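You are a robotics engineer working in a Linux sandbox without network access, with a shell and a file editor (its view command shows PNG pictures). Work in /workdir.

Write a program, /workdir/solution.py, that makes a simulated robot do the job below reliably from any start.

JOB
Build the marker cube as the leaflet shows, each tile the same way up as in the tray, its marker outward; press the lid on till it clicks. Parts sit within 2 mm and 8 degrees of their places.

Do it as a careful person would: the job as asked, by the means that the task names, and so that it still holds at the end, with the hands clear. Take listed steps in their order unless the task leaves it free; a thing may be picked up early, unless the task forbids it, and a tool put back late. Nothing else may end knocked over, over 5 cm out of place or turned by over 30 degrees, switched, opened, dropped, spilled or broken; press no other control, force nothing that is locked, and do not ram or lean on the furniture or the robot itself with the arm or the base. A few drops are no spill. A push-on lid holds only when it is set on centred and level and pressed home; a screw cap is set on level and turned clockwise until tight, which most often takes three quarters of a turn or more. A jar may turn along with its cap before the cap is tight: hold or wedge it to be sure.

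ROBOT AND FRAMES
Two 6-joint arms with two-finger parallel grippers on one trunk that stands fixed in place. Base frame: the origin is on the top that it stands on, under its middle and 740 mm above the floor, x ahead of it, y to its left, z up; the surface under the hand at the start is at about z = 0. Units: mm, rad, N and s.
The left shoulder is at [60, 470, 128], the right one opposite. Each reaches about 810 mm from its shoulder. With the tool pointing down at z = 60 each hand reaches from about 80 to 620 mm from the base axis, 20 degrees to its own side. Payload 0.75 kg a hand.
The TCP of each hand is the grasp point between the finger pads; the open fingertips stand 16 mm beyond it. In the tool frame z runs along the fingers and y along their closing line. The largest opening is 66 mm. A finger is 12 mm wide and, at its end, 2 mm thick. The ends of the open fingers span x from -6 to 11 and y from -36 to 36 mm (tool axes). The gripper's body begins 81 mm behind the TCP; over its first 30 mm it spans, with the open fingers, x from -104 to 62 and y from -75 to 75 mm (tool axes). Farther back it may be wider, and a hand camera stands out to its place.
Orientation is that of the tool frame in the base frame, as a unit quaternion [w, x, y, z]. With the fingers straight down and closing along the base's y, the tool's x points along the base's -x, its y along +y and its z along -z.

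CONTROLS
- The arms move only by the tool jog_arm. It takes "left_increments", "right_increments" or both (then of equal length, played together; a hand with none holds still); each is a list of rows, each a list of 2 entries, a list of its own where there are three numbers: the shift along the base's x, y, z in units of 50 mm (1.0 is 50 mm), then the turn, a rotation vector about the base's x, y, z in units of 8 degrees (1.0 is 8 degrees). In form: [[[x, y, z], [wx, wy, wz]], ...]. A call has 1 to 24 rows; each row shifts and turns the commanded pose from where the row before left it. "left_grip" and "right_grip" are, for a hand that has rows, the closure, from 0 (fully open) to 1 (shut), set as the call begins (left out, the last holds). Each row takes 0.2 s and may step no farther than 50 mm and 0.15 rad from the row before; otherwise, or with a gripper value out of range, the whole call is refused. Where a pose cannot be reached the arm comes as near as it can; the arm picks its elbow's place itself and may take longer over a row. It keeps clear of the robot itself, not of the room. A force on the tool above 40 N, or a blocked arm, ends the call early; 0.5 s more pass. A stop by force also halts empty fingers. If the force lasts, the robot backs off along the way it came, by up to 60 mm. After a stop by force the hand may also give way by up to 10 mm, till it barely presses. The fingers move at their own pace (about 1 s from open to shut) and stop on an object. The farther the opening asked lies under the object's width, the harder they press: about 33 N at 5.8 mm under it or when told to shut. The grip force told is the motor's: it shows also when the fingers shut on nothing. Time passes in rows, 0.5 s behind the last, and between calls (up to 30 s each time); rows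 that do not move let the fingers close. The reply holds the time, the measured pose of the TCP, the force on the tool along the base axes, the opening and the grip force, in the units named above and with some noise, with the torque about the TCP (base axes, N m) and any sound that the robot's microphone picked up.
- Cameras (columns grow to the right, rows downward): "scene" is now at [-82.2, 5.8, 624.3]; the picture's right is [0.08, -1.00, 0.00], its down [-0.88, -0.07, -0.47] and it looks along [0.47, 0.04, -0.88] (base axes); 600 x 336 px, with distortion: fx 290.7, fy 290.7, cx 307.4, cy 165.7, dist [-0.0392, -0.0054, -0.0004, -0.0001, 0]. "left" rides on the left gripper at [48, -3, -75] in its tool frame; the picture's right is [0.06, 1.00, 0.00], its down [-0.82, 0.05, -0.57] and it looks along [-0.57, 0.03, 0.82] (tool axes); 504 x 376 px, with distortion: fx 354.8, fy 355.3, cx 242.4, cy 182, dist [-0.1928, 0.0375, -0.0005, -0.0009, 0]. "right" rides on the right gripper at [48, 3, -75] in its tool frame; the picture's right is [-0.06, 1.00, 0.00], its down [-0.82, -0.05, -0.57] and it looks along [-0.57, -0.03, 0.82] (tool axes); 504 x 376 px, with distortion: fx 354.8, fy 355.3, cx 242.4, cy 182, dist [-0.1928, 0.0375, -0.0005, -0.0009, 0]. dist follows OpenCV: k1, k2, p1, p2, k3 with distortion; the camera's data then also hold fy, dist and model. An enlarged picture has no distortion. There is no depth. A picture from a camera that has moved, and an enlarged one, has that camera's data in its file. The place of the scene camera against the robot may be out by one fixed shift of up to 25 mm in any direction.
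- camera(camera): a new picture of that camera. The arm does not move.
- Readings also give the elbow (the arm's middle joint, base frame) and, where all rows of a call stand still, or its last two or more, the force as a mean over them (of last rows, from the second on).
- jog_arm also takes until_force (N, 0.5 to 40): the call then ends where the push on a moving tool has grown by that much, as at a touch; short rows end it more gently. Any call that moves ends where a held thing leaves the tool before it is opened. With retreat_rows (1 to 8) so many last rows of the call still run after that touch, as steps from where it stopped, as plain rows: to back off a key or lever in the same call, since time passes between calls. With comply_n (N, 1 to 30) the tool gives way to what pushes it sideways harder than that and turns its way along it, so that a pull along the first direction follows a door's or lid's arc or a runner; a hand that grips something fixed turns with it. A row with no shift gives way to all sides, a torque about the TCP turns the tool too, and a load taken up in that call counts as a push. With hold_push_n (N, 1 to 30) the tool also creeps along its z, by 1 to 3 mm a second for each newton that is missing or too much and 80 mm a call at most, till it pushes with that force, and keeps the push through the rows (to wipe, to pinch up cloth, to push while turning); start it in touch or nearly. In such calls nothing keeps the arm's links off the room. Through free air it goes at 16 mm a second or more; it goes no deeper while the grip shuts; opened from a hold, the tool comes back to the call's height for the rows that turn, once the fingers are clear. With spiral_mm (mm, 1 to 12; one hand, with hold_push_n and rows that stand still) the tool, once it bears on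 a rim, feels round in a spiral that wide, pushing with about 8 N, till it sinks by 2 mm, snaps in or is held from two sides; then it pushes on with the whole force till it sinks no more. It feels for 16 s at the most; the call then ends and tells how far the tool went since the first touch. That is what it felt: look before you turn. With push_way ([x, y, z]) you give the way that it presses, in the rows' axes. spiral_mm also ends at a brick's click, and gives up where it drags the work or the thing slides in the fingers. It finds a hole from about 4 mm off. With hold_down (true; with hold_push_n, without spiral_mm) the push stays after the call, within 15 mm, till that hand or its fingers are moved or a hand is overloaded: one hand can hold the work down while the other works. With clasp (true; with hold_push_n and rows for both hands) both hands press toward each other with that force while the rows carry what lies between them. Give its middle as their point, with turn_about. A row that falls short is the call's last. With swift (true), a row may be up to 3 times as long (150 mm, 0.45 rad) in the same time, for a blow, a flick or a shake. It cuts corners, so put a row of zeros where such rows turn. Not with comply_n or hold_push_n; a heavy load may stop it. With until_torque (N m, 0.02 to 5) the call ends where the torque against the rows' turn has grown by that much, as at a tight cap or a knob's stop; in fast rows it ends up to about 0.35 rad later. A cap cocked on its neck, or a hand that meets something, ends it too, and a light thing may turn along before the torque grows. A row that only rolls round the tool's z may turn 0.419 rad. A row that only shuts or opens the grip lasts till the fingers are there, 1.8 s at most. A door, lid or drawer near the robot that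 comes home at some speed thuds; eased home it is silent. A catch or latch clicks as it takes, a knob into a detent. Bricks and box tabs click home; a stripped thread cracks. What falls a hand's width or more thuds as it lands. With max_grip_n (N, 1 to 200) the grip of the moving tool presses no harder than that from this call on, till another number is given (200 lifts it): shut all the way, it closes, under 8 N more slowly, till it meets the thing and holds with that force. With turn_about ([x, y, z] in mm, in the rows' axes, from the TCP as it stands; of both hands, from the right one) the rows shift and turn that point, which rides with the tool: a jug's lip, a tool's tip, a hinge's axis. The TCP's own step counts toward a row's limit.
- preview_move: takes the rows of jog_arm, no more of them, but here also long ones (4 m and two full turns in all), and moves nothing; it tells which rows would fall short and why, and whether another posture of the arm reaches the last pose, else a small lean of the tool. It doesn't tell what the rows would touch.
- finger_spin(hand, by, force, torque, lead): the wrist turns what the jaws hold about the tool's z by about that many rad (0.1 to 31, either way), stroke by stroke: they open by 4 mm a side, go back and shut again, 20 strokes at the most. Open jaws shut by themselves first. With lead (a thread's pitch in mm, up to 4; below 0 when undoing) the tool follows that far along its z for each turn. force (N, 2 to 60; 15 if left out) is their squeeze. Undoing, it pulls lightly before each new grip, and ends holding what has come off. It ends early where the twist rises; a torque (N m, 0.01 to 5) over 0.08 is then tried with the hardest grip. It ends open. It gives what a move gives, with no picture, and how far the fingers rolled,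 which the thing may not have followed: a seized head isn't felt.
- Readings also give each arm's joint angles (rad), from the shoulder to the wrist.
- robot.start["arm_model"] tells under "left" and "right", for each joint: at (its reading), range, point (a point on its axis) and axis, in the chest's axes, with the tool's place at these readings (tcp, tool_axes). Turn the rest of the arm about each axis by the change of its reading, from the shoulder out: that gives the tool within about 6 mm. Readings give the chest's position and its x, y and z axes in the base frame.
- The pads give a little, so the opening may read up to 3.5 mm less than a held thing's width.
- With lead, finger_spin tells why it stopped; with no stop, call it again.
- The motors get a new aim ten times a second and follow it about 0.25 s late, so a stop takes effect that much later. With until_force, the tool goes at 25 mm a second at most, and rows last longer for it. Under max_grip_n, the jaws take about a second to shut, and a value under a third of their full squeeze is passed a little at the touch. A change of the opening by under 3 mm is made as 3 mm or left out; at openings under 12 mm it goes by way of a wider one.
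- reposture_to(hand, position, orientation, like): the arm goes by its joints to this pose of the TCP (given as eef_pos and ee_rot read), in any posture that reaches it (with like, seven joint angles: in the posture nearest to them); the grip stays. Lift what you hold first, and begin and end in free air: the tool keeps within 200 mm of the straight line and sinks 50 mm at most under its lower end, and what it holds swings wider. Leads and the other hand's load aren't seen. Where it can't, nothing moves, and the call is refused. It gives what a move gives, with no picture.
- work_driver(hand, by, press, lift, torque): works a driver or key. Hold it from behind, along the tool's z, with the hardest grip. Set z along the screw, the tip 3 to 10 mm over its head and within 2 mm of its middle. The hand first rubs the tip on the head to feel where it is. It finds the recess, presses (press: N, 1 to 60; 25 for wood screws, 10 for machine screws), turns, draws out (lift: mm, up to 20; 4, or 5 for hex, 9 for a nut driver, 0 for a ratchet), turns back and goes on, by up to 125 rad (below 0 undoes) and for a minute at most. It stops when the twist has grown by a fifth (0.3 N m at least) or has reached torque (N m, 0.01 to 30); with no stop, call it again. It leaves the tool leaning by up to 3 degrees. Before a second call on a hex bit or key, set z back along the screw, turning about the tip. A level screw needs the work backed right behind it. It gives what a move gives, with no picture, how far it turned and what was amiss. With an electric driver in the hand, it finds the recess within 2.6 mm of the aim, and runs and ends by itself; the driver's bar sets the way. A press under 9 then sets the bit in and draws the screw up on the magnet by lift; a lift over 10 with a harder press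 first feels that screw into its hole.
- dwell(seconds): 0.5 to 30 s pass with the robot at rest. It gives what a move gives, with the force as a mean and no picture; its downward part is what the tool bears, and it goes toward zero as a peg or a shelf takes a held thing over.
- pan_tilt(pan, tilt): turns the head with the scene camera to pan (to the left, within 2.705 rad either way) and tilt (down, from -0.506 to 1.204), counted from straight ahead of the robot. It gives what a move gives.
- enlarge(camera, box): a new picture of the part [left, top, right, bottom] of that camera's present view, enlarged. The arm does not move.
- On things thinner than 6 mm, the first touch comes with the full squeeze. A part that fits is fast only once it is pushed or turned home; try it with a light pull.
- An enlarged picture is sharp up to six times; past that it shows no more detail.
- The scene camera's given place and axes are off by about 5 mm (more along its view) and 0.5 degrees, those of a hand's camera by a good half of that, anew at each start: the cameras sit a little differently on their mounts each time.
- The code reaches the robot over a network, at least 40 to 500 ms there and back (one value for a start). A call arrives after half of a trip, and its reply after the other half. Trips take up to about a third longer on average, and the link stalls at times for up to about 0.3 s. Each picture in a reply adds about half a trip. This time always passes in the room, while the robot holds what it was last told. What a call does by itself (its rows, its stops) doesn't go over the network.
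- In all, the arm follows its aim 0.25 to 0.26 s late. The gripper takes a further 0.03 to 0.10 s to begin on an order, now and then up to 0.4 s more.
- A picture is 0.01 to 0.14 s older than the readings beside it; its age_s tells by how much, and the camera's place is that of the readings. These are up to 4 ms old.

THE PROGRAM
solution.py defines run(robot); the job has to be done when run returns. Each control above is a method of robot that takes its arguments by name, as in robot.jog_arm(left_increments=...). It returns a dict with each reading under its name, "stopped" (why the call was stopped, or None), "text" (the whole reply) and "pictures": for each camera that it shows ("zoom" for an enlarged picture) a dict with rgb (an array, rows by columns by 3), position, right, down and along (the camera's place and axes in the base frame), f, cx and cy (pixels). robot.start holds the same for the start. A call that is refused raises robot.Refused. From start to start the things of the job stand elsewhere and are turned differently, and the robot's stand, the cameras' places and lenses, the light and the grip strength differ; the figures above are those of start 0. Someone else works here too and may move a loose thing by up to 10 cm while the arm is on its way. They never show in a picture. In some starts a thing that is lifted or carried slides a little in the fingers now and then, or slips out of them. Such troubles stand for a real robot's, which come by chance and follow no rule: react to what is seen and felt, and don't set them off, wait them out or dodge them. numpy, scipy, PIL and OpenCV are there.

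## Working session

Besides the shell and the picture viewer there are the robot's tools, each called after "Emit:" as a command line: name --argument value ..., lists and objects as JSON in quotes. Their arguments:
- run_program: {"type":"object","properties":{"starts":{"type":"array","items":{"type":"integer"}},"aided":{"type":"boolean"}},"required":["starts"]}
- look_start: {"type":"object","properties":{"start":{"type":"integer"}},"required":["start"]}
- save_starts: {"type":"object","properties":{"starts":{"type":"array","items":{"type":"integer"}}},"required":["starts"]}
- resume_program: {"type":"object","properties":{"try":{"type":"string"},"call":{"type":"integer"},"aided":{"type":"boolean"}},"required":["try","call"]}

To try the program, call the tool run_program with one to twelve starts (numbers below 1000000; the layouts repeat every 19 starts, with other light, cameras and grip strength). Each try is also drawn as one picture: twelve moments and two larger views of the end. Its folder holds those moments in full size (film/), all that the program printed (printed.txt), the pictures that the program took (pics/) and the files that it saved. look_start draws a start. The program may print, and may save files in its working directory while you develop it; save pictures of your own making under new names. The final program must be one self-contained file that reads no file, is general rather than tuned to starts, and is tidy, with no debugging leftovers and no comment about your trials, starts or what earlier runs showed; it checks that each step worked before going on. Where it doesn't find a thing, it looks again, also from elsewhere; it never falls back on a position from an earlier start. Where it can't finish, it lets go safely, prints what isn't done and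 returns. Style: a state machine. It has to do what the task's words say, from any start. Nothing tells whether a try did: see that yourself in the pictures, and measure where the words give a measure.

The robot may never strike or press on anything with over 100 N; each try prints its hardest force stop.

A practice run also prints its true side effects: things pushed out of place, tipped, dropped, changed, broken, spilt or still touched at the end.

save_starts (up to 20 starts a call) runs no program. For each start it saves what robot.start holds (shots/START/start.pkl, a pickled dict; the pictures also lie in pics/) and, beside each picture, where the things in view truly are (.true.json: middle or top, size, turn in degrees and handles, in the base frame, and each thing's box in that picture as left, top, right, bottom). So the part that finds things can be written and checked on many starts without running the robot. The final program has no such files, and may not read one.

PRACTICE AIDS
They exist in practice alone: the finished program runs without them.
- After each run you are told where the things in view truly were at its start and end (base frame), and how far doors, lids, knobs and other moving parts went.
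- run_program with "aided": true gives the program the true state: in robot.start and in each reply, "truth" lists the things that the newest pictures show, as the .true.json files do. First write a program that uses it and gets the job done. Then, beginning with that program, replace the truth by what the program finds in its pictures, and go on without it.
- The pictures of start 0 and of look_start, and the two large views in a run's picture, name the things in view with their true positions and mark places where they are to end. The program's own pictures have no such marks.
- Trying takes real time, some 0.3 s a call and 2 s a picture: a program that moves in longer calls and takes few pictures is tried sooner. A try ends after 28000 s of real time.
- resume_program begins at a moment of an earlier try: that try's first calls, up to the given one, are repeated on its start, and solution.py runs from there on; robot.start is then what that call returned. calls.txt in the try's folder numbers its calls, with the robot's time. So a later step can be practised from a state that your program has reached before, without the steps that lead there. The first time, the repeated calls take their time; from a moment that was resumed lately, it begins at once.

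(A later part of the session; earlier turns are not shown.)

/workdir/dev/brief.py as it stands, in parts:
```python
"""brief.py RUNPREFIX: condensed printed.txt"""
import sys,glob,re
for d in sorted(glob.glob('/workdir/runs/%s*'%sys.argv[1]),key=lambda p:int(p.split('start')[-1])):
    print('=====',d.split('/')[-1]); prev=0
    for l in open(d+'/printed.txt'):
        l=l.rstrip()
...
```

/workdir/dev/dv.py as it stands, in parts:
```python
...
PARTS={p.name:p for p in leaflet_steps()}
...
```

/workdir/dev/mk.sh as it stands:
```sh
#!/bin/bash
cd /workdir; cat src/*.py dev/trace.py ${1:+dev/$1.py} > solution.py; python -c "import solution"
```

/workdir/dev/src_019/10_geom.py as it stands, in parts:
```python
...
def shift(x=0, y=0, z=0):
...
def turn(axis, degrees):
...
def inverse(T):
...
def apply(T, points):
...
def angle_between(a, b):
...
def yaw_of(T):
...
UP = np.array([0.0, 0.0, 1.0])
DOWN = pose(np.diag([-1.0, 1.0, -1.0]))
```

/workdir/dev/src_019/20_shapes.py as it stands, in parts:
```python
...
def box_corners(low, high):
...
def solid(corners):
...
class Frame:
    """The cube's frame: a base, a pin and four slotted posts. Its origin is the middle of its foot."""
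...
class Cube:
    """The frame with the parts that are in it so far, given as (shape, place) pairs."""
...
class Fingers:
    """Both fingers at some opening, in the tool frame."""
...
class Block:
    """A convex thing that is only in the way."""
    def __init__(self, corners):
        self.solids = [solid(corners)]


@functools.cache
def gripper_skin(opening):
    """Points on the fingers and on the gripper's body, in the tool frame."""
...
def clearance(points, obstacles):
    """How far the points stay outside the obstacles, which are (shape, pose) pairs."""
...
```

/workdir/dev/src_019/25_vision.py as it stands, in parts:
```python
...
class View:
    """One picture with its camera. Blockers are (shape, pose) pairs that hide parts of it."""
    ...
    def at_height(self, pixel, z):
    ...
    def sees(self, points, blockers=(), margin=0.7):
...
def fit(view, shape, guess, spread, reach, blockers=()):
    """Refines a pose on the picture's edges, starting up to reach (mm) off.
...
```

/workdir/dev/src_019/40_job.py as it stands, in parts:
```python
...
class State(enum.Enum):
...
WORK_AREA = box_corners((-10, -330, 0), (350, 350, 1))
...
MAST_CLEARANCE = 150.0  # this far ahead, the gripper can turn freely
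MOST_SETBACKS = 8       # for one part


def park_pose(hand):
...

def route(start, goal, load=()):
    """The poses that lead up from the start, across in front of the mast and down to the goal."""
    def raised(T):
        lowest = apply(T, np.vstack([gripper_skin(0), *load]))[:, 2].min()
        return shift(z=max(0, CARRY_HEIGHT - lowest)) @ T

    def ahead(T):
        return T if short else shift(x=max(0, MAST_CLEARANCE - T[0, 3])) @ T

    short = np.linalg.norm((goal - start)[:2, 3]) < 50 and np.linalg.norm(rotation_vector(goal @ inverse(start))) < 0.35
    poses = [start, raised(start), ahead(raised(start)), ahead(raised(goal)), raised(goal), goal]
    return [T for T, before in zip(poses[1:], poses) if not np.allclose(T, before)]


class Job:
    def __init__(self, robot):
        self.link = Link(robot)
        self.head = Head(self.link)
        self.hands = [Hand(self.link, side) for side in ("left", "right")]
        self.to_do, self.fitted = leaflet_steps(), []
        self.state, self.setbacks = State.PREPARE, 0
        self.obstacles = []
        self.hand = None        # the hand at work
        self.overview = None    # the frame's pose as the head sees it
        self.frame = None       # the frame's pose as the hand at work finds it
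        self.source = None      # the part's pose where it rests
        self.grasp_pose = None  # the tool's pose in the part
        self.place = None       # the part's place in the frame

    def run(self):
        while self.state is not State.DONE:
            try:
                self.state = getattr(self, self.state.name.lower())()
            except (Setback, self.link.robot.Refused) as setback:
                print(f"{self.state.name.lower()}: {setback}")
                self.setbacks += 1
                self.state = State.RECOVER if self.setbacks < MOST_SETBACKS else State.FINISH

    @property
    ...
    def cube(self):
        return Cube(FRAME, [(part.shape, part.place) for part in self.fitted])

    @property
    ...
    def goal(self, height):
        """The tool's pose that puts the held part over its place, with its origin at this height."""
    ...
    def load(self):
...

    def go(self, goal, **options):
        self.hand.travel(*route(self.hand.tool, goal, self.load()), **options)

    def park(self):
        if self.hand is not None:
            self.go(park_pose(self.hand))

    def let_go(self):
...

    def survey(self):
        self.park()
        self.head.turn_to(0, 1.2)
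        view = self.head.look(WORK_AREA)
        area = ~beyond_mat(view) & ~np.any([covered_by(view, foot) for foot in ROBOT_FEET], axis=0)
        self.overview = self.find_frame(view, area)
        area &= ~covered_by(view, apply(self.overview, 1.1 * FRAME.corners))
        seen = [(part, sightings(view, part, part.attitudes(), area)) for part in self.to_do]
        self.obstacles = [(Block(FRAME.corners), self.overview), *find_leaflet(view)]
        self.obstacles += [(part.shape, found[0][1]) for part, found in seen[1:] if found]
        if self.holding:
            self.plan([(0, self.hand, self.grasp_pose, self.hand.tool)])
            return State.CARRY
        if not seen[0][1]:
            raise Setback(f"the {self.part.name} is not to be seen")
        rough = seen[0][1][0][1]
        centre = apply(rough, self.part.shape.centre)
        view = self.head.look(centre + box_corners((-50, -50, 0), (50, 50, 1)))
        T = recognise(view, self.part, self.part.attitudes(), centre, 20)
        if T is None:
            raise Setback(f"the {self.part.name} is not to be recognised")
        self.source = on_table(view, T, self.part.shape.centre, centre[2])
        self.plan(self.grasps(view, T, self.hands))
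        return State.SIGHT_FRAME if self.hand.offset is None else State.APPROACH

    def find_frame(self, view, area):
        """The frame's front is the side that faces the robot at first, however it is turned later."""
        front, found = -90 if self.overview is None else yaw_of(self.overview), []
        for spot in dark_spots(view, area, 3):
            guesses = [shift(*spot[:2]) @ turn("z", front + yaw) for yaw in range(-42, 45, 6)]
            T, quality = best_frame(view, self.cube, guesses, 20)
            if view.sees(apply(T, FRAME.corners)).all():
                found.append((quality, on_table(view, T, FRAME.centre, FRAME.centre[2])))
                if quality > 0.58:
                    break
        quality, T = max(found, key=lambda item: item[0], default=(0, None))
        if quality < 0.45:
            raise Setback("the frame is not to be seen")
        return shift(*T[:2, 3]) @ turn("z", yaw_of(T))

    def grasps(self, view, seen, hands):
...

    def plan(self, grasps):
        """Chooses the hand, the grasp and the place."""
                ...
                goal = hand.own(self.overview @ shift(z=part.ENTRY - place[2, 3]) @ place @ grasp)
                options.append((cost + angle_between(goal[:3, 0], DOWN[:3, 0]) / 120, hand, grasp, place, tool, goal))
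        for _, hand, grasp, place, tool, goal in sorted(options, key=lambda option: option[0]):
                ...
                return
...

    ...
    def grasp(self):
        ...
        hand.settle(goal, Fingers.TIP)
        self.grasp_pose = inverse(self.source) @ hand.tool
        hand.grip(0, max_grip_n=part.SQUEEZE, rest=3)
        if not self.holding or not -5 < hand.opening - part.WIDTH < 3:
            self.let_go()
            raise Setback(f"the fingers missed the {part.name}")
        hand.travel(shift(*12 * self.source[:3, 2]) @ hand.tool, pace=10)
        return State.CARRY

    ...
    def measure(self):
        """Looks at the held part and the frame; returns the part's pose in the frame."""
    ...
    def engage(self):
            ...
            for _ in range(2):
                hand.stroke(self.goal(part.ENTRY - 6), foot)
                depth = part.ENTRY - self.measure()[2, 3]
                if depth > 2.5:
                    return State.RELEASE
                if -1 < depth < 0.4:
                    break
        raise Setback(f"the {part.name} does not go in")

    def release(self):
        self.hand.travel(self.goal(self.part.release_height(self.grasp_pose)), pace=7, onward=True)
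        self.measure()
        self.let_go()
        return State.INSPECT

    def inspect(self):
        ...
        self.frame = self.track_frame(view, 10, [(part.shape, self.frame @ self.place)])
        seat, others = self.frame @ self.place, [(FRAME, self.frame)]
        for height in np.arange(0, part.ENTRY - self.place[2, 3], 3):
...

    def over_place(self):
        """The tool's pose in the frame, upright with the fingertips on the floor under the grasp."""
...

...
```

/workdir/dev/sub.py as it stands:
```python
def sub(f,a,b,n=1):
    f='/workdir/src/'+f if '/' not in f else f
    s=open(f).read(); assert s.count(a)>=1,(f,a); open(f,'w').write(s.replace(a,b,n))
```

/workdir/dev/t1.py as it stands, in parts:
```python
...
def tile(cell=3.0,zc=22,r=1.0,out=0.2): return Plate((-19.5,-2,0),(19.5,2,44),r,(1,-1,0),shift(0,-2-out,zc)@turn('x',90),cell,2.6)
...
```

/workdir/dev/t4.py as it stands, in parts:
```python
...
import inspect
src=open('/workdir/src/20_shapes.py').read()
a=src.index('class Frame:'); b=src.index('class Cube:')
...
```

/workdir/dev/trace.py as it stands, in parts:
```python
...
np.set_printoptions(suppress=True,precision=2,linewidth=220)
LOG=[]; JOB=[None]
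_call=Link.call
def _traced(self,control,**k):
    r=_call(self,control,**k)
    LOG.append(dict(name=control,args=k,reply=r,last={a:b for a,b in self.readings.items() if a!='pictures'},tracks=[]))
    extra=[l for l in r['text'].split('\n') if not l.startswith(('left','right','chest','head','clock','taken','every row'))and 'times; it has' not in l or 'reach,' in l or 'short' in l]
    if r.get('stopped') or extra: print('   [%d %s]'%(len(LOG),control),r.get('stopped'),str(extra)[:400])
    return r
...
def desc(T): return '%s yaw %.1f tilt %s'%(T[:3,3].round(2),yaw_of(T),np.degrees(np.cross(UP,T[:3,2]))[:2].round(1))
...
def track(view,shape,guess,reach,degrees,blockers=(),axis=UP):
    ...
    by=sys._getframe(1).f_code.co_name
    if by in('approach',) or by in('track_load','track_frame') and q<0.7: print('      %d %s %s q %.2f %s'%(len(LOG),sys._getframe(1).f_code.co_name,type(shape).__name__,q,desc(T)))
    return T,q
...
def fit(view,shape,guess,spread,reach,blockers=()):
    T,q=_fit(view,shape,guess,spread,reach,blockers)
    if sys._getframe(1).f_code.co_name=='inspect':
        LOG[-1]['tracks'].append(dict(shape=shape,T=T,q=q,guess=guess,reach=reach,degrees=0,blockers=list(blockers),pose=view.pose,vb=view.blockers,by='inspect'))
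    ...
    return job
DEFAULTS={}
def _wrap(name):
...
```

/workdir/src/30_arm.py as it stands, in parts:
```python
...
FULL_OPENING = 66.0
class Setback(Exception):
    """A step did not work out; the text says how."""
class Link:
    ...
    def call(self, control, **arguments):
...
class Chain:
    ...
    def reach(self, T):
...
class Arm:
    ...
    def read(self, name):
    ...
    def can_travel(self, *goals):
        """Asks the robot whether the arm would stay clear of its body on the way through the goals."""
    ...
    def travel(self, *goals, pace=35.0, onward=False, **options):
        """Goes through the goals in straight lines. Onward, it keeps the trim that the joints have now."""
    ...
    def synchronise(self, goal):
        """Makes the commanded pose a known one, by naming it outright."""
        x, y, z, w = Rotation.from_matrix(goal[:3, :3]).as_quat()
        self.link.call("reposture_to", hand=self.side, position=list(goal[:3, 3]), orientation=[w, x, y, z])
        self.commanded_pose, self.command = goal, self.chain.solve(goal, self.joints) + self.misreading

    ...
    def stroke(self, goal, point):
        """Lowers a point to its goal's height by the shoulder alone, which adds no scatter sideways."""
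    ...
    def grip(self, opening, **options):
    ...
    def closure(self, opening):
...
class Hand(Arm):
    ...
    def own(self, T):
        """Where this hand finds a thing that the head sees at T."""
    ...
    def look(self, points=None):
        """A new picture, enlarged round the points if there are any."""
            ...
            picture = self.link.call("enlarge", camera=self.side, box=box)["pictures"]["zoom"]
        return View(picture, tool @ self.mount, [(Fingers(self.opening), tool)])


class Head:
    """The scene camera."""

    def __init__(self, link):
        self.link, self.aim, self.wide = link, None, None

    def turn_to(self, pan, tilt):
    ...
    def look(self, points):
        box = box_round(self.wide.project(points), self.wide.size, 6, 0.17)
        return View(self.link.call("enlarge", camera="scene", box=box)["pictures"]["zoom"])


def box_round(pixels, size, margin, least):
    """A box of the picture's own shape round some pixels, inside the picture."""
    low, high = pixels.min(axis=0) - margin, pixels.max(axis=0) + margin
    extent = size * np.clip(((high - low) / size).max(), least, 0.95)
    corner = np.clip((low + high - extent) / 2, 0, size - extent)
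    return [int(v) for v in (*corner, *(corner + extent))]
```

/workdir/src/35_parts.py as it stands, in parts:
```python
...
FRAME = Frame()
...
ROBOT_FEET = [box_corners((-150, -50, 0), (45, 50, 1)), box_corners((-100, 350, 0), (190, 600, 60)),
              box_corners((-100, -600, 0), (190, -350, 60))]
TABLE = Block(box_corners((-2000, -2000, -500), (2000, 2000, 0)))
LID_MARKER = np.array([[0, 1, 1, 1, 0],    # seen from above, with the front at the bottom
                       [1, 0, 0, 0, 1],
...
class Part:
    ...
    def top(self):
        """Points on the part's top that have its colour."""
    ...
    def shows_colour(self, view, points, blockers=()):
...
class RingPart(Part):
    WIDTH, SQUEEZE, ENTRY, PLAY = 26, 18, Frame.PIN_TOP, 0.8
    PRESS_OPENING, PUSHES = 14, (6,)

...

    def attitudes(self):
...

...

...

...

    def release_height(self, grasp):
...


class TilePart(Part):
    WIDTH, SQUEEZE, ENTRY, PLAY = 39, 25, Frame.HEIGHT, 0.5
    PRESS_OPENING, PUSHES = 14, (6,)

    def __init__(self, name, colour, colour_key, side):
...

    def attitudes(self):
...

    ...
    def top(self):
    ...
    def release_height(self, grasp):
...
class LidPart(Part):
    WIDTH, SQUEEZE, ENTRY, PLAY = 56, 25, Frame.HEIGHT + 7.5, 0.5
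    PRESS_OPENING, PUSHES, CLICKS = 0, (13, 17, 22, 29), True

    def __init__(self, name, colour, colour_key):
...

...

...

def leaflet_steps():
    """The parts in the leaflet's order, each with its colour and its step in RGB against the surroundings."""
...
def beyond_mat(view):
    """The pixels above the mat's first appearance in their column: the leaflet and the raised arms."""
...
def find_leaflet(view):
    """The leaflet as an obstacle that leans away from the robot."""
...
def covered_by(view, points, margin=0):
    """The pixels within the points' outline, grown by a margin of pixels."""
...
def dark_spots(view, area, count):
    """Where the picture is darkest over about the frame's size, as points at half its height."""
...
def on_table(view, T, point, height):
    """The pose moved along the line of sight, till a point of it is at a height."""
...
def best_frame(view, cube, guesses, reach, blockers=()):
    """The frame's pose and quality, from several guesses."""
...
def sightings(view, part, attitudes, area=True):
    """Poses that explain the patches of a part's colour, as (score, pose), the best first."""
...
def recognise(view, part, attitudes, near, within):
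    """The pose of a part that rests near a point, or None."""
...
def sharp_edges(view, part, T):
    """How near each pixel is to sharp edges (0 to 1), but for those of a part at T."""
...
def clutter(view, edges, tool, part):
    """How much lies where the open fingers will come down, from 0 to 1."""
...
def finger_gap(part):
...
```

View /workdir/dev/a.png

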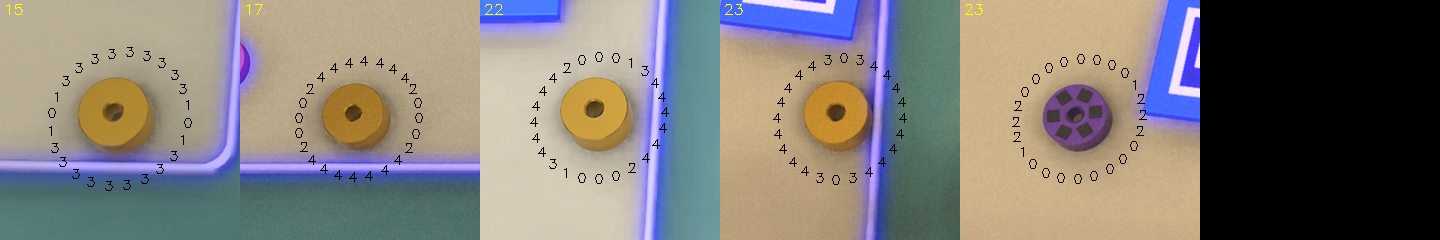

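```bash
cd /workdir/dev; python - <<'E'
from sub import sub
f='40_job.py'
s=open('/workdir/src/'+f).read()
a=s.index('    def survey(self):'); b=s.index('    def plan(self, grasps):')
s=s[:a]+'''    def survey(self):
        self.park()
        self.head.turn_to(0, 1.2)
        view = self.head.look(WORK_AREA)
        self.leaflet = self.leaflet or find_leaflet(view)
        self.overview = self.seek(self.find_frame, view)
        if self.overview is None:
            raise Setback("the frame is not to be seen")
        self.obstacles = [(Block(FRAME.corners), self.overview), *self.leaflet]
        area = self.open_table(view, self.obstacles)
        self.obstacles += [(part.shape, T) for part in self.to_do[1:]
                           for _, T in sightings(view, part, part.attitudes(), area)[:1]]
        if self.holding:
            self.plan([(0, self.hand, self.grasp_pose, self.hand.tool)])
            return State.CARRY
        options = None if self.link.clicked else self.seek(self.find_part, view)
        if options is None:
            if self.place is None:
                raise Setback(f"the {self.part.name} is not to be seen")
            self.frame = self.hand.own(self.overview)
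            return State.INSPECT
        self.plan(options)
        return State.SIGHT_FRAME if self.hand.offset is None else State.APPROACH

    def seek(self, finder, view):
        """Tries a finder on the head's picture, then on pictures from elsewhere; None if all fail."""
        for camera, view in itertools.chain([(self.head, view)], self.head.look_round(), self.look_with_hands()):
            found = finder(camera, view)
            if found is not None:
                if camera is not self.head:
                    self.go(park_pose(camera), hand=camera)
                return found
        return None

    def look_with_hands(self):
        for hand in () if self.holding else self.hands:
            for T in lookouts(hand):
                if hand.can_travel(T):
                    hand.travel(T, **hand.closure(FULL_OPENING))
                    yield hand, hand.look()
            self.go(park_pose(hand), hand=hand)

    def open_table(self, view, things):
        """The pixels that show the table, but for the robot's feet and some other things."""
        outlines = ROBOT_FEET + [apply(T, 1.1 * shape.corners) for shape, T in things]
        return ~np.any([covered_by(view, corners) for corners in outlines], axis=0)

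    def find_frame(self, camera, view):
        cubes = [self.cube] if self.place is None else [self.cube, self.cube_with(self.fitted + [self.part])]
        spots = dark_spots(view, self.open_table(view, self.leaflet), 3)
        found = []
        for spot, cube in itertools.product(spots + [self.last_seen[:3, 3]], cubes):
            guesses = [shift(*spot[:2]) @ turn("z", yaw) for yaw in range(0, 360, 6)]
            T, quality = best_frame(view, cube, guesses, 20)
            if view.sees(apply(T, FRAME.corners)).all():
                found.append((quality, T))
                if quality > 0.58:
                    break
        quality, T = max(found, key=lambda item: item[0], default=(0, None))
        if quality < 0.45:
            return None
        T = on_table(view, self.facing_front(view, T), FRAME.centre, FRAME.centre[2])
        self.last_seen = shift(*T[:2, 3]) @ turn("z", yaw_of(T))
        return self.last_seen

    def facing_front(self, view, T):
        """The quarter turn of the frame that the fitted tiles show, else the one nearest to how it stood."""
        def likeness(T):
            colours = sum(part.shows_colour(view, apply(T @ part.place, part.top())) for part in self.fitted)
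            return colours + 0.2 * T[:3, 0] @ self.last_seen[:3, 0]

        return max((T @ turn("z", yaw) for yaw in (0, 90, 180, 270)), key=likeness)

    def find_part(self, camera, view):
        """Looks closely at the likeliest patches of the part's colour; returns the ways to take it."""
        part, tried = self.part, []
        for _, rough in sightings(view, part, part.attitudes(), self.open_table(view, self.obstacles[:2])):
            centre = apply(rough, part.shape.centre)
            if len(tried) < 3 and all(np.linalg.norm(centre - other) > 25 for other in tried):
                tried.append(centre)
                close = camera.look(centre + box_corners((-50, -50, 0), (50, 50, 1)))
                T = recognise(close, part, part.attitudes(), centre, 20)
                if T is not None:
                    self.source = on_table(close, T, part.shape.centre, centre[2])
                    return self.grasps(close, T, self.hands)
        return None

    def grasps(self, view, seen, hands):
        """The ways to take the part that is seen in a picture, as (cost, hand, grasp, tool pose)."""
        part, edges, options = self.part, sharp_edges(view, self.part, seen), []
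        for grasp, cost in part.grasps():
            tool = self.source @ grasp
            skin = apply(tool, gripper_skin(finger_gap(part)))
            cost += max(0, 8 - clearance(skin, self.obstacles)) + 10 * clutter(view, edges, seen @ grasp, part)
            cost += 2 * sum(angle_between(tool[:3, 0], missed[:3, 0]) < 20 for missed in self.missed)
            options += [(cost + awkwardness(hand, tool) + (hand.offset is None) / 4, hand, grasp, hand.own(tool))
                        for hand in hands]
        return options

'''+s[b:]
open('/workdir/src/'+f,'w').write(s)
sub(f,'''                options.append((cost + angle_between(goal[:3, 0], DOWN[:3, 0]) / 120, hand, grasp, place, tool, goal))''',
'''                options.append((cost + awkwardness(hand, goal), hand, grasp, place, tool, goal))''')
sub(f,'''def route(start, goal, load=()):''','''def lookouts(hand):
    """Poses from which a hand's camera overlooks the table, across it and along it."""
    side = 1 if hand.side == "left" else -1
    return [shift(190, 320 * side, 230) @ turn("z", -80 * side) @ DOWN, shift(160, 150 * side, 230) @ DOWN]


def awkwardness(hand, tool):
    """A cost for a turned wrist and for a stretched arm, which moves less exactly."""
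    return angle_between(tool[:3, 0], DOWN[:3, 0]) / 120 + max(0, hand.chain.reach(tool) - 450) / 50


def route(start, goal, load=()):''')
sub(f,'''        self.obstacles = []
        self.hand = None        # the hand at work
        self.overview = None    # the frame's pose as the head sees it
''','''        self.leaflet, self.obstacles = [], []
        self.missed = []        # the tool's poses in the grasps that failed
        self.presses = 0
        self.hand = None        # the hand at work
        self.overview = None    # the frame's pose as the head sees it
        self.last_seen = shift(150) @ turn("z", -90)
''')
sub(f,'''        return Cube(FRAME, [(part.shape, part.place) for part in self.fitted])
''','''        return self.cube_with(self.fitted)

    def cube_with(self, parts):
        return Cube(FRAME, [(part.shape, part.place) for part in parts])
''')
sub(f,'''    def go(self, goal, **options):
        self.hand.travel(*route(self.hand.tool, goal, self.load()), **options)

    def park(self):
        if self.hand is not None:
            self.go(park_pose(self.hand))
''','''    def go(self, goal, hand=None, **options):
        hand = hand or self.hand
        hand.travel(*route(hand.tool, goal, self.load()), **options)

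    def park(self):
        if self.hand is not None:
            self.go(park_pose(self.hand))
            self.hand.synchronise(self.hand.commanded_pose)
''')
sub(f,'''        self.grasp_pose = inverse(self.source) @ hand.tool
        hand.grip(0, max_grip_n=part.SQUEEZE, rest=3)
        if not self.holding or not -5 < hand.opening - part.WIDTH < 3:
            self.let_go()
            raise Setback(f"the fingers missed the {part.name}")
''','''        self.missed.append(goal)
        if np.linalg.norm(apply(hand.tool, Fingers.TIP) - apply(goal, Fingers.TIP)) > 4:
            raise Setback(f"the fingers do not get down to the {part.name}")
        self.grasp_pose = inverse(self.source) @ hand.tool
        hand.grip(0, max_grip_n=part.SQUEEZE, rest=3)
        if not self.holding or not -5 < hand.opening - part.WIDTH < 3:
            self.let_go()
            raise Setback(f"the fingers missed the {part.name}")
        self.missed.clear()
''')
sub(f,'''                hand.stroke(self.goal(part.ENTRY - 6), foot)
                depth = part.ENTRY - self.measure()[2, 3]
                if depth > 2.5:
                    return State.RELEASE
                if -1 < depth < 0.4:
                    break
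''','''                hand.stroke(self.goal(part.ENTRY - 6.5), foot)
                depth = part.ENTRY - self.measure()[2, 3]
                if depth > part.LEAD_IN:
                    return State.RELEASE
                if -1 < depth < 0.4 or hand.blocked:
                    break
''')
sub(f,'''        self.hand.travel(self.goal(self.part.release_height(self.grasp_pose)), pace=7, onward=True)
        self.measure()
        self.let_go()
''','''        height = self.part.release_height(self.grasp_pose)
        self.hand.travel(self.goal(height), pace=7, onward=True)
        if self.measure()[2, 3] > max(height + 5, self.part.ENTRY - 8):
            raise Setback(f"the {self.part.name} sticks on its way in")
        self.let_go()
''')
s=open('/workdir/src/'+f).read()
a=s.index('        seat, others = self.frame @ self.place'); b=s.index('    def over_place(self):')
s=s[:a]+'''        self.source = self.find_in_frame(view)
        error = inverse(self.frame @ self.place) @ self.source
        tilt = angle_between(error[:3, 2], UP)
        if np.linalg.norm(error[:2, 3]) > 3 or tilt > part.MOST_TILT:
            raise Setback(f"the {part.name} sits askew")
        if not (self.presses and self.link.clicked if part.CLICKS else error[2, 3] < 1.8 and tilt < 6):
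            return State.PRESS if self.presses < MOST_PRESSES else State.FINISH
        self.fitted.append(self.to_do.pop(0))
        self.setbacks, self.presses, self.place, self.link.clicked = 0, 0, None, False
        return State.SURVEY if self.to_do else State.FINISH

    def find_in_frame(self, view):
        """The part's pose at or above its place, upright if the picture allows that."""
        part, seat = self.part, self.frame @ self.place
        heights = np.arange(0, part.ENTRY - self.place[2, 3] + 1, 3)
        for spread, height in itertools.product((((0.1, 0.1, 3), 1), (2, 10)), heights):
            T, quality = fit(view, part.shape, shift(z=height) @ seat, spread, 1.8, [(FRAME, self.frame)])
            if quality > 0.7 and part.shows_colour(view, apply(T, part.top())) > 0.5:
                return T
        raise Setback(f"the {part.name} is not in the frame")

'''+s[b:]
open('/workdir/src/'+f,'w').write(s)
sub(f,'''        self.setbacks += 1
        return State.INSPECT if self.setbacks < MOST_SETBACKS or self.link.clicked else State.FINISH
''','''        self.presses += 1
        return State.INSPECT
''')
sub(f,'''MOST_SETBACKS = 8       # for one part
''','''MOST_SETBACKS = 8       # for one part
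MOST_PRESSES = 4
''')
f='35_parts.py'
sub(f,'''    WIDTH, SQUEEZE, ENTRY, PLAY = 26, 18, Frame.PIN_TOP, 0.8
''','''    WIDTH, SQUEEZE, ENTRY, PLAY = 26, 18, Frame.PIN_TOP, 0.7
    LEAD_IN, MOST_TILT = 3.8, 25
''')
sub(f,'''    WIDTH, SQUEEZE, ENTRY, PLAY = 39, 25, Frame.HEIGHT, 0.5
''','''    WIDTH, SQUEEZE, ENTRY, PLAY = 39, 25, Frame.HEIGHT, 0.5
    LEAD_IN, MOST_TILT = 2.5, 12
''')
sub(f,'''    WIDTH, SQUEEZE, ENTRY, PLAY = 56, 25, Frame.HEIGHT + 7.5, 0.5
''','''    WIDTH, SQUEEZE, ENTRY, PLAY = 56, 25, Frame.HEIGHT + 7.5, 0.5
    LEAD_IN, MOST_TILT = 2.5, 6
''')
sub(f,'''TABLE = Block(box_corners((-2000, -2000, -500), (2000, 2000, 0)))
''','')
f='20_shapes.py'
sub(f,'''        self.solids = [solid(corners)]


@''','''        self.corners, self.solids = corners, [solid(corners)]


@''')
f='30_arm.py'
sub(f,'''        return View(self.link.call("enlarge", camera="scene", box=box)["pictures"]["zoom"])
''','''        return View(self.link.call("enlarge", camera="scene", box=box)["pictures"]["zoom"])

    def look_round(self):
        """Pictures of the table to the left, to the right and farther ahead."""
        for pan, x, y in ((0.6, 150, 280), (-0.6, 150, -280), (0, 330, 0)):
            self.turn_to(pan, 1.1)
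            yield self, self.look(box_corners((x - 200, y - 220, 0), (x + 200, y + 220, 1)))
''')
E
sed -n '/^def beyond_mat/,/^def dark_spots/p' ../src/35_parts.py
```

```text
def beyond_mat(view):
    """The pixels above the mat's first appearance in their column: the leaflet and the raised arms."""
    mat = MAT.matches(view.rgb).astype(np.uint8)
    return np.cumsum(cv2.morphologyEx(mat, cv2.MORPH_OPEN, np.ones((5, 3), np.uint8)), axis=0) == 0


def find_leaflet(view):
    """The leaflet as an obstacle that leans away from the robot."""
    sheets = patches(beyond_mat(view) & (view.rgb.min(axis=2) > 0.7 * np.median(view.rgb.max(axis=2))), 500)
    if not sheets:
        return []
    foot = view.at_height(max(sheets, key=cv2.contourArea)[:, 0], 0)
    return [(Block(np.vstack([foot, foot + [170, 0, 260]])), np.eye(4))]


def covered_by(view, points, margin=0):
    """The pixels within the points' outline, grown by a margin of pixels."""
    outline = cv2.convexHull(view.project(points).clip(-5000, 5000).astype(np.int32))
    mask = cv2.fillConvexPoly(np.zeros(view.rgb.shape[:2], np.uint8), outline, 1)
    return cv2.polylines(mask, [outline], True, 1, 2 * int(margin) + 1) > 0


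def dark_spots(view, area, count):
```

```bash
cd /workdir/dev; python - <<'E'
from sub import sub
f='40_job.py'
sub(f,'''        self.overview = self.seek(self.find_frame, view)
        if self.overview is None:
            raise Setback("the frame is not to be seen")
        self.obstacles = [(Block(FRAME.corners), self.overview), *self.leaflet]
        area = self.open_table(view, self.obstacles)
        self.obstacles += [(part.shape, T) for part in self.to_do[1:]
                           for _, T in sightings(view, part, part.attitudes(), area)[:1]]
''','''        if not self.seek(self.find_frame, view):
            raise Setback("the frame is not to be seen")
        area = self.head.table(view, self.landmarks)
        self.others = [(part.shape, T) for part in self.to_do[1:]
                       for _, T in sightings(view, part, part.attitudes(), area)[:1]]
''')
sub(f,'''        options = None if self.link.clicked else self.seek(self.find_part, view)
        if options is None:
''','''        options = not self.link.clicked and self.seek(self.find_part, view)
        if not options:
''')
s=open('/workdir/src/'+f).read()
a=s.index('    def seek(self'); b=s.index('    def facing_front(self')
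s=s[:a]+'''    def seek(self, finder, view):
        """Tries a finder on the head's picture, then on pictures from elsewhere, till it has a result."""
        views = itertools.chain([(self.head, view)], self.head.look_round(), self.look_with_hands())
        found = next(filter(None, itertools.starmap(finder, views)), None)
        self.park()
        return found

    def look_with_hands(self):
        for hand in () if self.holding else self.hands:
            for T in lookouts(hand):
                if hand.can_travel(T):
                    hand.travel(T, **hand.closure(FULL_OPENING))
                    yield hand, hand.look()
            self.park()

    def find_frame(self, camera, view):
        spots = dark_spots(view, camera.table(view, self.leaflet), 3)
        spots += [] if self.overview is None else [self.overview[:3, 3]]
        cubes = [self.cube] if self.place is None else [self.cube, cube_of(self.fitted + [self.part])]
        found = []
        for spot, cube in itertools.product(spots, cubes):
            guesses = [shift(*spot[:2]) @ turn("z", yaw) for yaw in range(0, 360, 6)]
            T, quality = best_frame(view, cube, guesses, 20)
            if view.sees(apply(T, FRAME.corners)).all():
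                found.append((quality, T))
                if quality > 0.58:
                    break
        quality, T = max(found, key=lambda item: item[0], default=(0, None))
        if quality > 0.45:
            T = on_table(view, self.facing_front(view, T), FRAME.centre, FRAME.centre[2])
            self.overview = shift(*T[:2, 3]) @ turn("z", yaw_of(T))
        return quality > 0.45

'''+s[b:]
open('/workdir/src/'+f,'w').write(s)
sub(f,'''        """The quarter turn of the frame that the fitted tiles show, else the one nearest to how it stood."""
        def likeness(T):
            colours = sum(part.shows_colour(view, apply(T @ part.place, part.top())) for part in self.fitted)
            return colours + 0.2 * T[:3, 0] @ self.last_seen[:3, 0]
''','''        """The quarter turn of the frame that the fitted tiles show; before that, its front faces the robot."""
        before = turn("z", -90) if self.overview is None else self.overview

        def likeness(T):
            tiles = [part for part in self.fitted if isinstance(part, TilePart)]
            colours = sum(tile.shows_colour(view, apply(T @ tile.place, tile.top())) for tile in tiles)
            return colours + 0.2 * T[:3, 0] @ before[:3, 0]
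''')
sub(f,'''self.open_table(view, self.obstacles[:2])''','''camera.table(view, self.landmarks)''')
sub(f,'''clearance(skin, self.obstacles))''','''clearance(skin, self.landmarks + self.others))''')
sub(f,'''        self.leaflet, self.obstacles = [], []
''','''        self.leaflet = []       # (shape, pose), if it has been seen
        self.others = []        # (shape, pose) of the parts that come later
''')
sub(f,'''        self.last_seen = shift(150) @ turn("z", -90)
''','')
sub(f,'''        return self.cube_with(self.fitted)

    def cube_with(self, parts):
        return Cube(FRAME, [(part.shape, part.place) for part in parts])
''','''        return cube_of(self.fitted)

    @property
    def landmarks(self):
        return [(Block(1.1 * FRAME.corners), self.overview), *self.leaflet]
''')
sub(f,'''    def go(self, goal, hand=None, **options):
        hand = hand or self.hand
        hand.travel(*route(hand.tool, goal, self.load()), **options)

    def park(self):
        if self.hand is not None:
            self.go(park_pose(self.hand))
            self.hand.synchronise(self.hand.commanded_pose)
''','''    def go(self, goal, **options):
        self.hand.travel(*route(self.hand.tool, goal, self.load()), **options)

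    def park(self):
        for hand in self.hands:
            if np.linalg.norm((hand.tool - park_pose(hand))[:3, 3]) > 40:
                hand.travel(*route(hand.tool, park_pose(hand), self.load()))
                hand.synchronise(hand.commanded_pose)
''')
sub(f,'''        height = self.part.release_height(self.grasp_pose)
        self.hand.travel(self.goal(height), pace=7, onward=True)
        if self.measure()[2, 3] > max(height + 5, self.part.ENTRY - 8):
            raise Setback(f"the {self.part.name} sticks on its way in")
''','''        part = self.part
        self.hand.travel(self.goal(part.release_height(self.grasp_pose)), pace=7, onward=True)
        if part.ENTRY - self.measure()[2, 3] < part.LEAD_IN:
            raise Setback(f"the {part.name} sticks at the entry")
''')
f='35_parts.py'
sub(f,'''def dark_spots(''','''def uncovered(view, things):
    """The pixels outside the robot's feet and some things, which are (shape, pose) pairs."""
    outlines = ROBOT_FEET + [apply(T, shape.corners) for shape, T in things]
    return ~np.any([covered_by(view, corners) for corners in outlines], axis=0)


def dark_spots(''')
sub(f,'''def leaflet_steps():''','''def cube_of(parts):
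    return Cube(FRAME, [(part.shape, part.place) for part in parts])


def leaflet_steps():''')
f='30_arm.py'
sub(f,'''        return View(picture, tool @ self.mount, [(Fingers(self.opening), tool)])
''','''        return View(picture, tool @ self.mount, [(Fingers(self.opening), tool)])

    def table(self, view, things):
        """The pixels of a picture that show the table beside some things."""
        pixels = np.mgrid[:view.size[0]:4, :view.size[1]:4].T
        free = view.sees(view.at_height(pixels.reshape(-1, 2), 0)).reshape(pixels.shape[:2])
        return (cv2.resize(free.astype(np.uint8), view.size) > 0) & uncovered(view, things)
''')
sub(f,'''    def look_round(self):''','''    def table(self, view, things):
        """The pixels of a picture that show the table beside some things."""
        return ~beyond_mat(view) & uncovered(view, things)

    def look_round(self):''')
sub(f,'''        self.link.call("reposture_to", hand=self.side, position=list(goal[:3, 3]), orientation=[w, x, y, z])
''','''        self.link.call("reposture_to", hand=self.side, position=list(goal[:3, 3]), orientation=[w, x, y, z],
                       like=list(self.read("joint angles")))
''')
# quiet trace
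t='/workdir/dev/trace.py'
sub(t,'''LOG=[]; JOB=[None]
''','''LOG=[]; JOB=[None]
_print=print; _TF=[]
def print(*a,**k):
    if not _TF: _TF.append(open('trace.txt','w'))
    _print(*a,**k,file=_TF[0],flush=True)
    if sys._getframe(1).f_code.co_name in('run','finish','experiment') or 'RESUME' in globals(): _print(*a,**k)
''')
sub(t,'''co_name=='inspect':''','''co_name=='find_in_frame':''')
sub(t,'''DEFAULTS={}''','''DEFAULTS=dict(leaflet=[],others=[],missed=[],presses=0)''')
sub('/workdir/dev/brief.py',"open(d+'/printed.txt')","open(d+'/trace.txt' if os.path.exists(d+'/trace.txt') else d+'/printed.txt')")
sub('/workdir/dev/brief.py',"import sys,glob,re","import sys,glob,re,os")
E
cat > stop.py <<'E'


def experiment(job):
    n=len(job.fitted)
    while job.state is not State.DONE and len(job.fitted)==n:
        try: job.state=getattr(job,job.state.name.lower())()
        except Setback as s:
            print('SETBACK',s); job.setbacks+=1; job.state=State.RECOVER if job.setbacks<4 else State.FINISH
E
cd ..; python dev/rs.py /workdir/runs/019_start15 60 stop
```

```text
resume at 60 ('@state', 'INSPECT') [('@part', 'rubber damper')]
```

Emit:
resume_program --try "019_start15" --call 60

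```text
start 15: the program ran to its end; ended at 92 s after 10 calls; force stops 0; side effects: none; picture: runs/020_start15/film.png
truly, at the start (base frame, mm): cube frame middle [213.0, -20.0, 25.0], turned -78.0 degrees; brass ballast middle [65.0, 139.0, 11.0], turned -64.0 degrees; rubber damper middle [93.0, 232.0, 9.0], turned -90.0 degrees; motion sensor middle [185.0, 232.0, 9.0], turned -90.0 degrees; red marker tile middle [197.0, -145.0, 26.0], turned -90.0 degrees; green marker tile middle [108.0, -230.0, 26.0], turned -90.0 degrees; yellow marker tile middle [198.0, -229.0, 26.0], turned -90.0 degrees; orange marker tile middle [107.0, -146.0, 26.0], turned -90.0 degrees; cube lid middle [162.0, 142.0, 11.0], turned 99.0 degrees; marker cube leaflet middle [403.0, 5.0, 133.0], turned -88.0 degrees; marker tile tray middle [152.0, -187.0, 7.0], turned -90.0 degrees; cube core tray middle [145.0, 190.0, 6.0], turned -90.0 degrees
truly, at the end (base frame, mm): cube frame middle [214.0, -20.0, 25.0], turned -78.0 degrees; brass ballast middle [214.0, -20.0, 13.0], turned -49.0 degrees; rubber damper middle [213.0, -19.0, 25.0], turned -81.0 degrees; motion sensor middle [185.0, 232.0, 9.0], turned -90.0 degrees; red marker tile middle [197.0, -145.0, 26.0], turned -90.0 degrees; green marker tile middle [108.0, -230.0, 26.0], turned -90.0 degrees; yellow marker tile middle [198.0, -229.0, 26.0], turned -90.0 degrees; orange marker tile middle [107.0, -146.0, 26.0], turned -90.0 degrees; cube lid middle [162.0, 142.0, 11.0], turned 99.0 degrees; marker cube leaflet middle [403.0, 5.0, 133.0], turned -88.0 degrees; marker tile tray middle [152.0, -187.0, 7.0], turned -90.0 degrees; cube core tray middle [145.0, 190.0, 6.0], turned -90.0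 degrees
60 INSPECT rubber damper t=77
      62 INSPECTED q 0.33 colour 0.79 [ 0.03 -0.07 -0.32] yaw 0.0 tilt [-0.2 -0.3]
      62 INSPECTED q 0.25 colour 1.00 [ 0.03 -0.02  6.88] yaw -0.0 tilt [-0.2  0.2]
      62 INSPECTED q 0.25 colour 1.00 [ 0.03 -0.03  7.04] yaw -0.0 tilt [-0.2  0. ]
      62 INSPECTED q 0.29 colour 1.00 [0.01 0.   9.41] yaw -0.0 tilt [ 0.6 -0.1]
      62 INSPECTED q 0.42 colour 1.00 [ 0.07 -0.16 16.  ] yaw 0.0 tilt [-0.  -0.2]
      62 INSPECTED q 0.43 colour 1.00 [ 0.08 -0.16 15.98] yaw 0.0 tilt [ 0.  -0.2]
      62 INSPECTED q 0.43 colour 1.00 [ 0.09 -0.16 15.97] yaw 0.0 tilt [ 0.  -0.1]
      62 INSPECTED q 0.41 colour 1.00 [ 0.09 -0.16 15.97] yaw 0.0 tilt [ 0.  -0.1]
      62 INSPECTED q 0.39 colour 0.62 [ 0.63 -0.21 -1.67] yaw -0.7 tilt [  0.6 -11.3]
      62 INSPECTED q 0.34 colour 1.00 [-1.03 -0.47  3.4 ] yaw -0.2 tilt [-2.   8.9]
      62 INSPECTED q 0.34 colour 1.00 [-1.42 -0.54  5.83] yaw -0.2 tilt [-2.   7.8]
      62 INSPECTED q 0.29 colour 1.00 [-0.1   0.36 10.1 ] yaw -2.7 tilt [ 3.2 -0.1]
      62 INSPECTED q 0.19 colour 1.00 [ 1.4  -0.17 13.28] yaw -6.3 tilt [ 1.6 -3. ]
      62 INSPECTED q 0.67 colour 1.00 [ 0.93 -0.28 15.99] yaw -5.8 tilt [  0.6 -13.1]
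      62 INSPECTED q 0.82 colour 1.00 [ 0.37 -0.41 17.43] yaw 0.6 tilt [ -0.2 -13.1]
62 PRESS rubber damper t=79
   settle 0 left [-0.97 -0.04  4.38]
68 INSPECT rubber damper t=91
      70 INSPECTED q 0.93 colour 1.00 [-0.11  0.14  0.44] yaw 0.0 tilt [-0.4 -1.2]
```

```bash
cd /workdir/dev; python - <<'E'
from sub import sub
f='40_job.py'
s=open('/workdir/src/'+f).read()
a=s.index('    def find_in_frame(self'); b=s.index('    def over_place(self')
s=s[:a]+'''    def find_in_frame(self, view):
        """The part's pose at or above its place: upright if the picture allows that, else cocked."""
        part, others = self.part, [(FRAME, self.frame)]
        guesses = [self.frame @ shift(z=z) @ self.place for z in np.arange(0, part.ENTRY - self.place[2, 3] + 1, 3)]
        upright = (fit(view, part.shape, T, ((0.1, 0.1, 3), 1), 1.8, others) for T in guesses)
        cocked = (track(view, part.shape, T, 5, 16, others, self.hand.tool[:3, 1]) for T in guesses[::-2])
        for T, quality in itertools.chain(upright, cocked):
            if quality > 0.7 and part.shows_colour(view, apply(T, part.top())) > 0.5:
                return T
        raise Setback(f"the {part.name} is not in the frame")

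'''+s[b:]
open('/workdir/src/'+f,'w').write(s)
t='/workdir/dev/trace.py'
sub(t,'''sys._getframe(1).f_code.co_name=='find_in_frame':''','''sys._getframe(1).f_code.co_name=='<genexpr>' and sys._getframe(2).f_code.co_name=='find_in_frame':''')
sub(t,'''    if by in('approach',) or''','''    if by in('approach','<genexpr>') or''')
E
cat > t8.py <<'E'
from dv import *
class R: pass
for run,n,name in (('../runs/019_start15',62,'rubber damper'),('../runs/019_start22',340,'lid')):
    D=load(run); e=D['log'][n-1]; t=e['tracks'][0]; v=View(e['reply']['pictures']['zoom'],t['pose'],t['vb'])
    j=object.__new__(Job); j.to_do=[PARTS[name]]; j.frame=t['T']; j.place=PARTS[name].place; j.hand=R(); j.hand.tool=t['vb'][0][1]
    t0=time.time(); T=j.find_in_frame(v); print(desc(inverse(j.frame@j.place)@T),time.time()-t0)
E
python t8.py; ./mk.sh
```

```text
[ 0.27  0.99 16.76] yaw 0.0 tilt [16.32  1.55] 0.3436417579650879
[-0.81 -0.82 -1.46] yaw -0.3 tilt [ 0.76 -0.7 ] 0.23297810554504395
```

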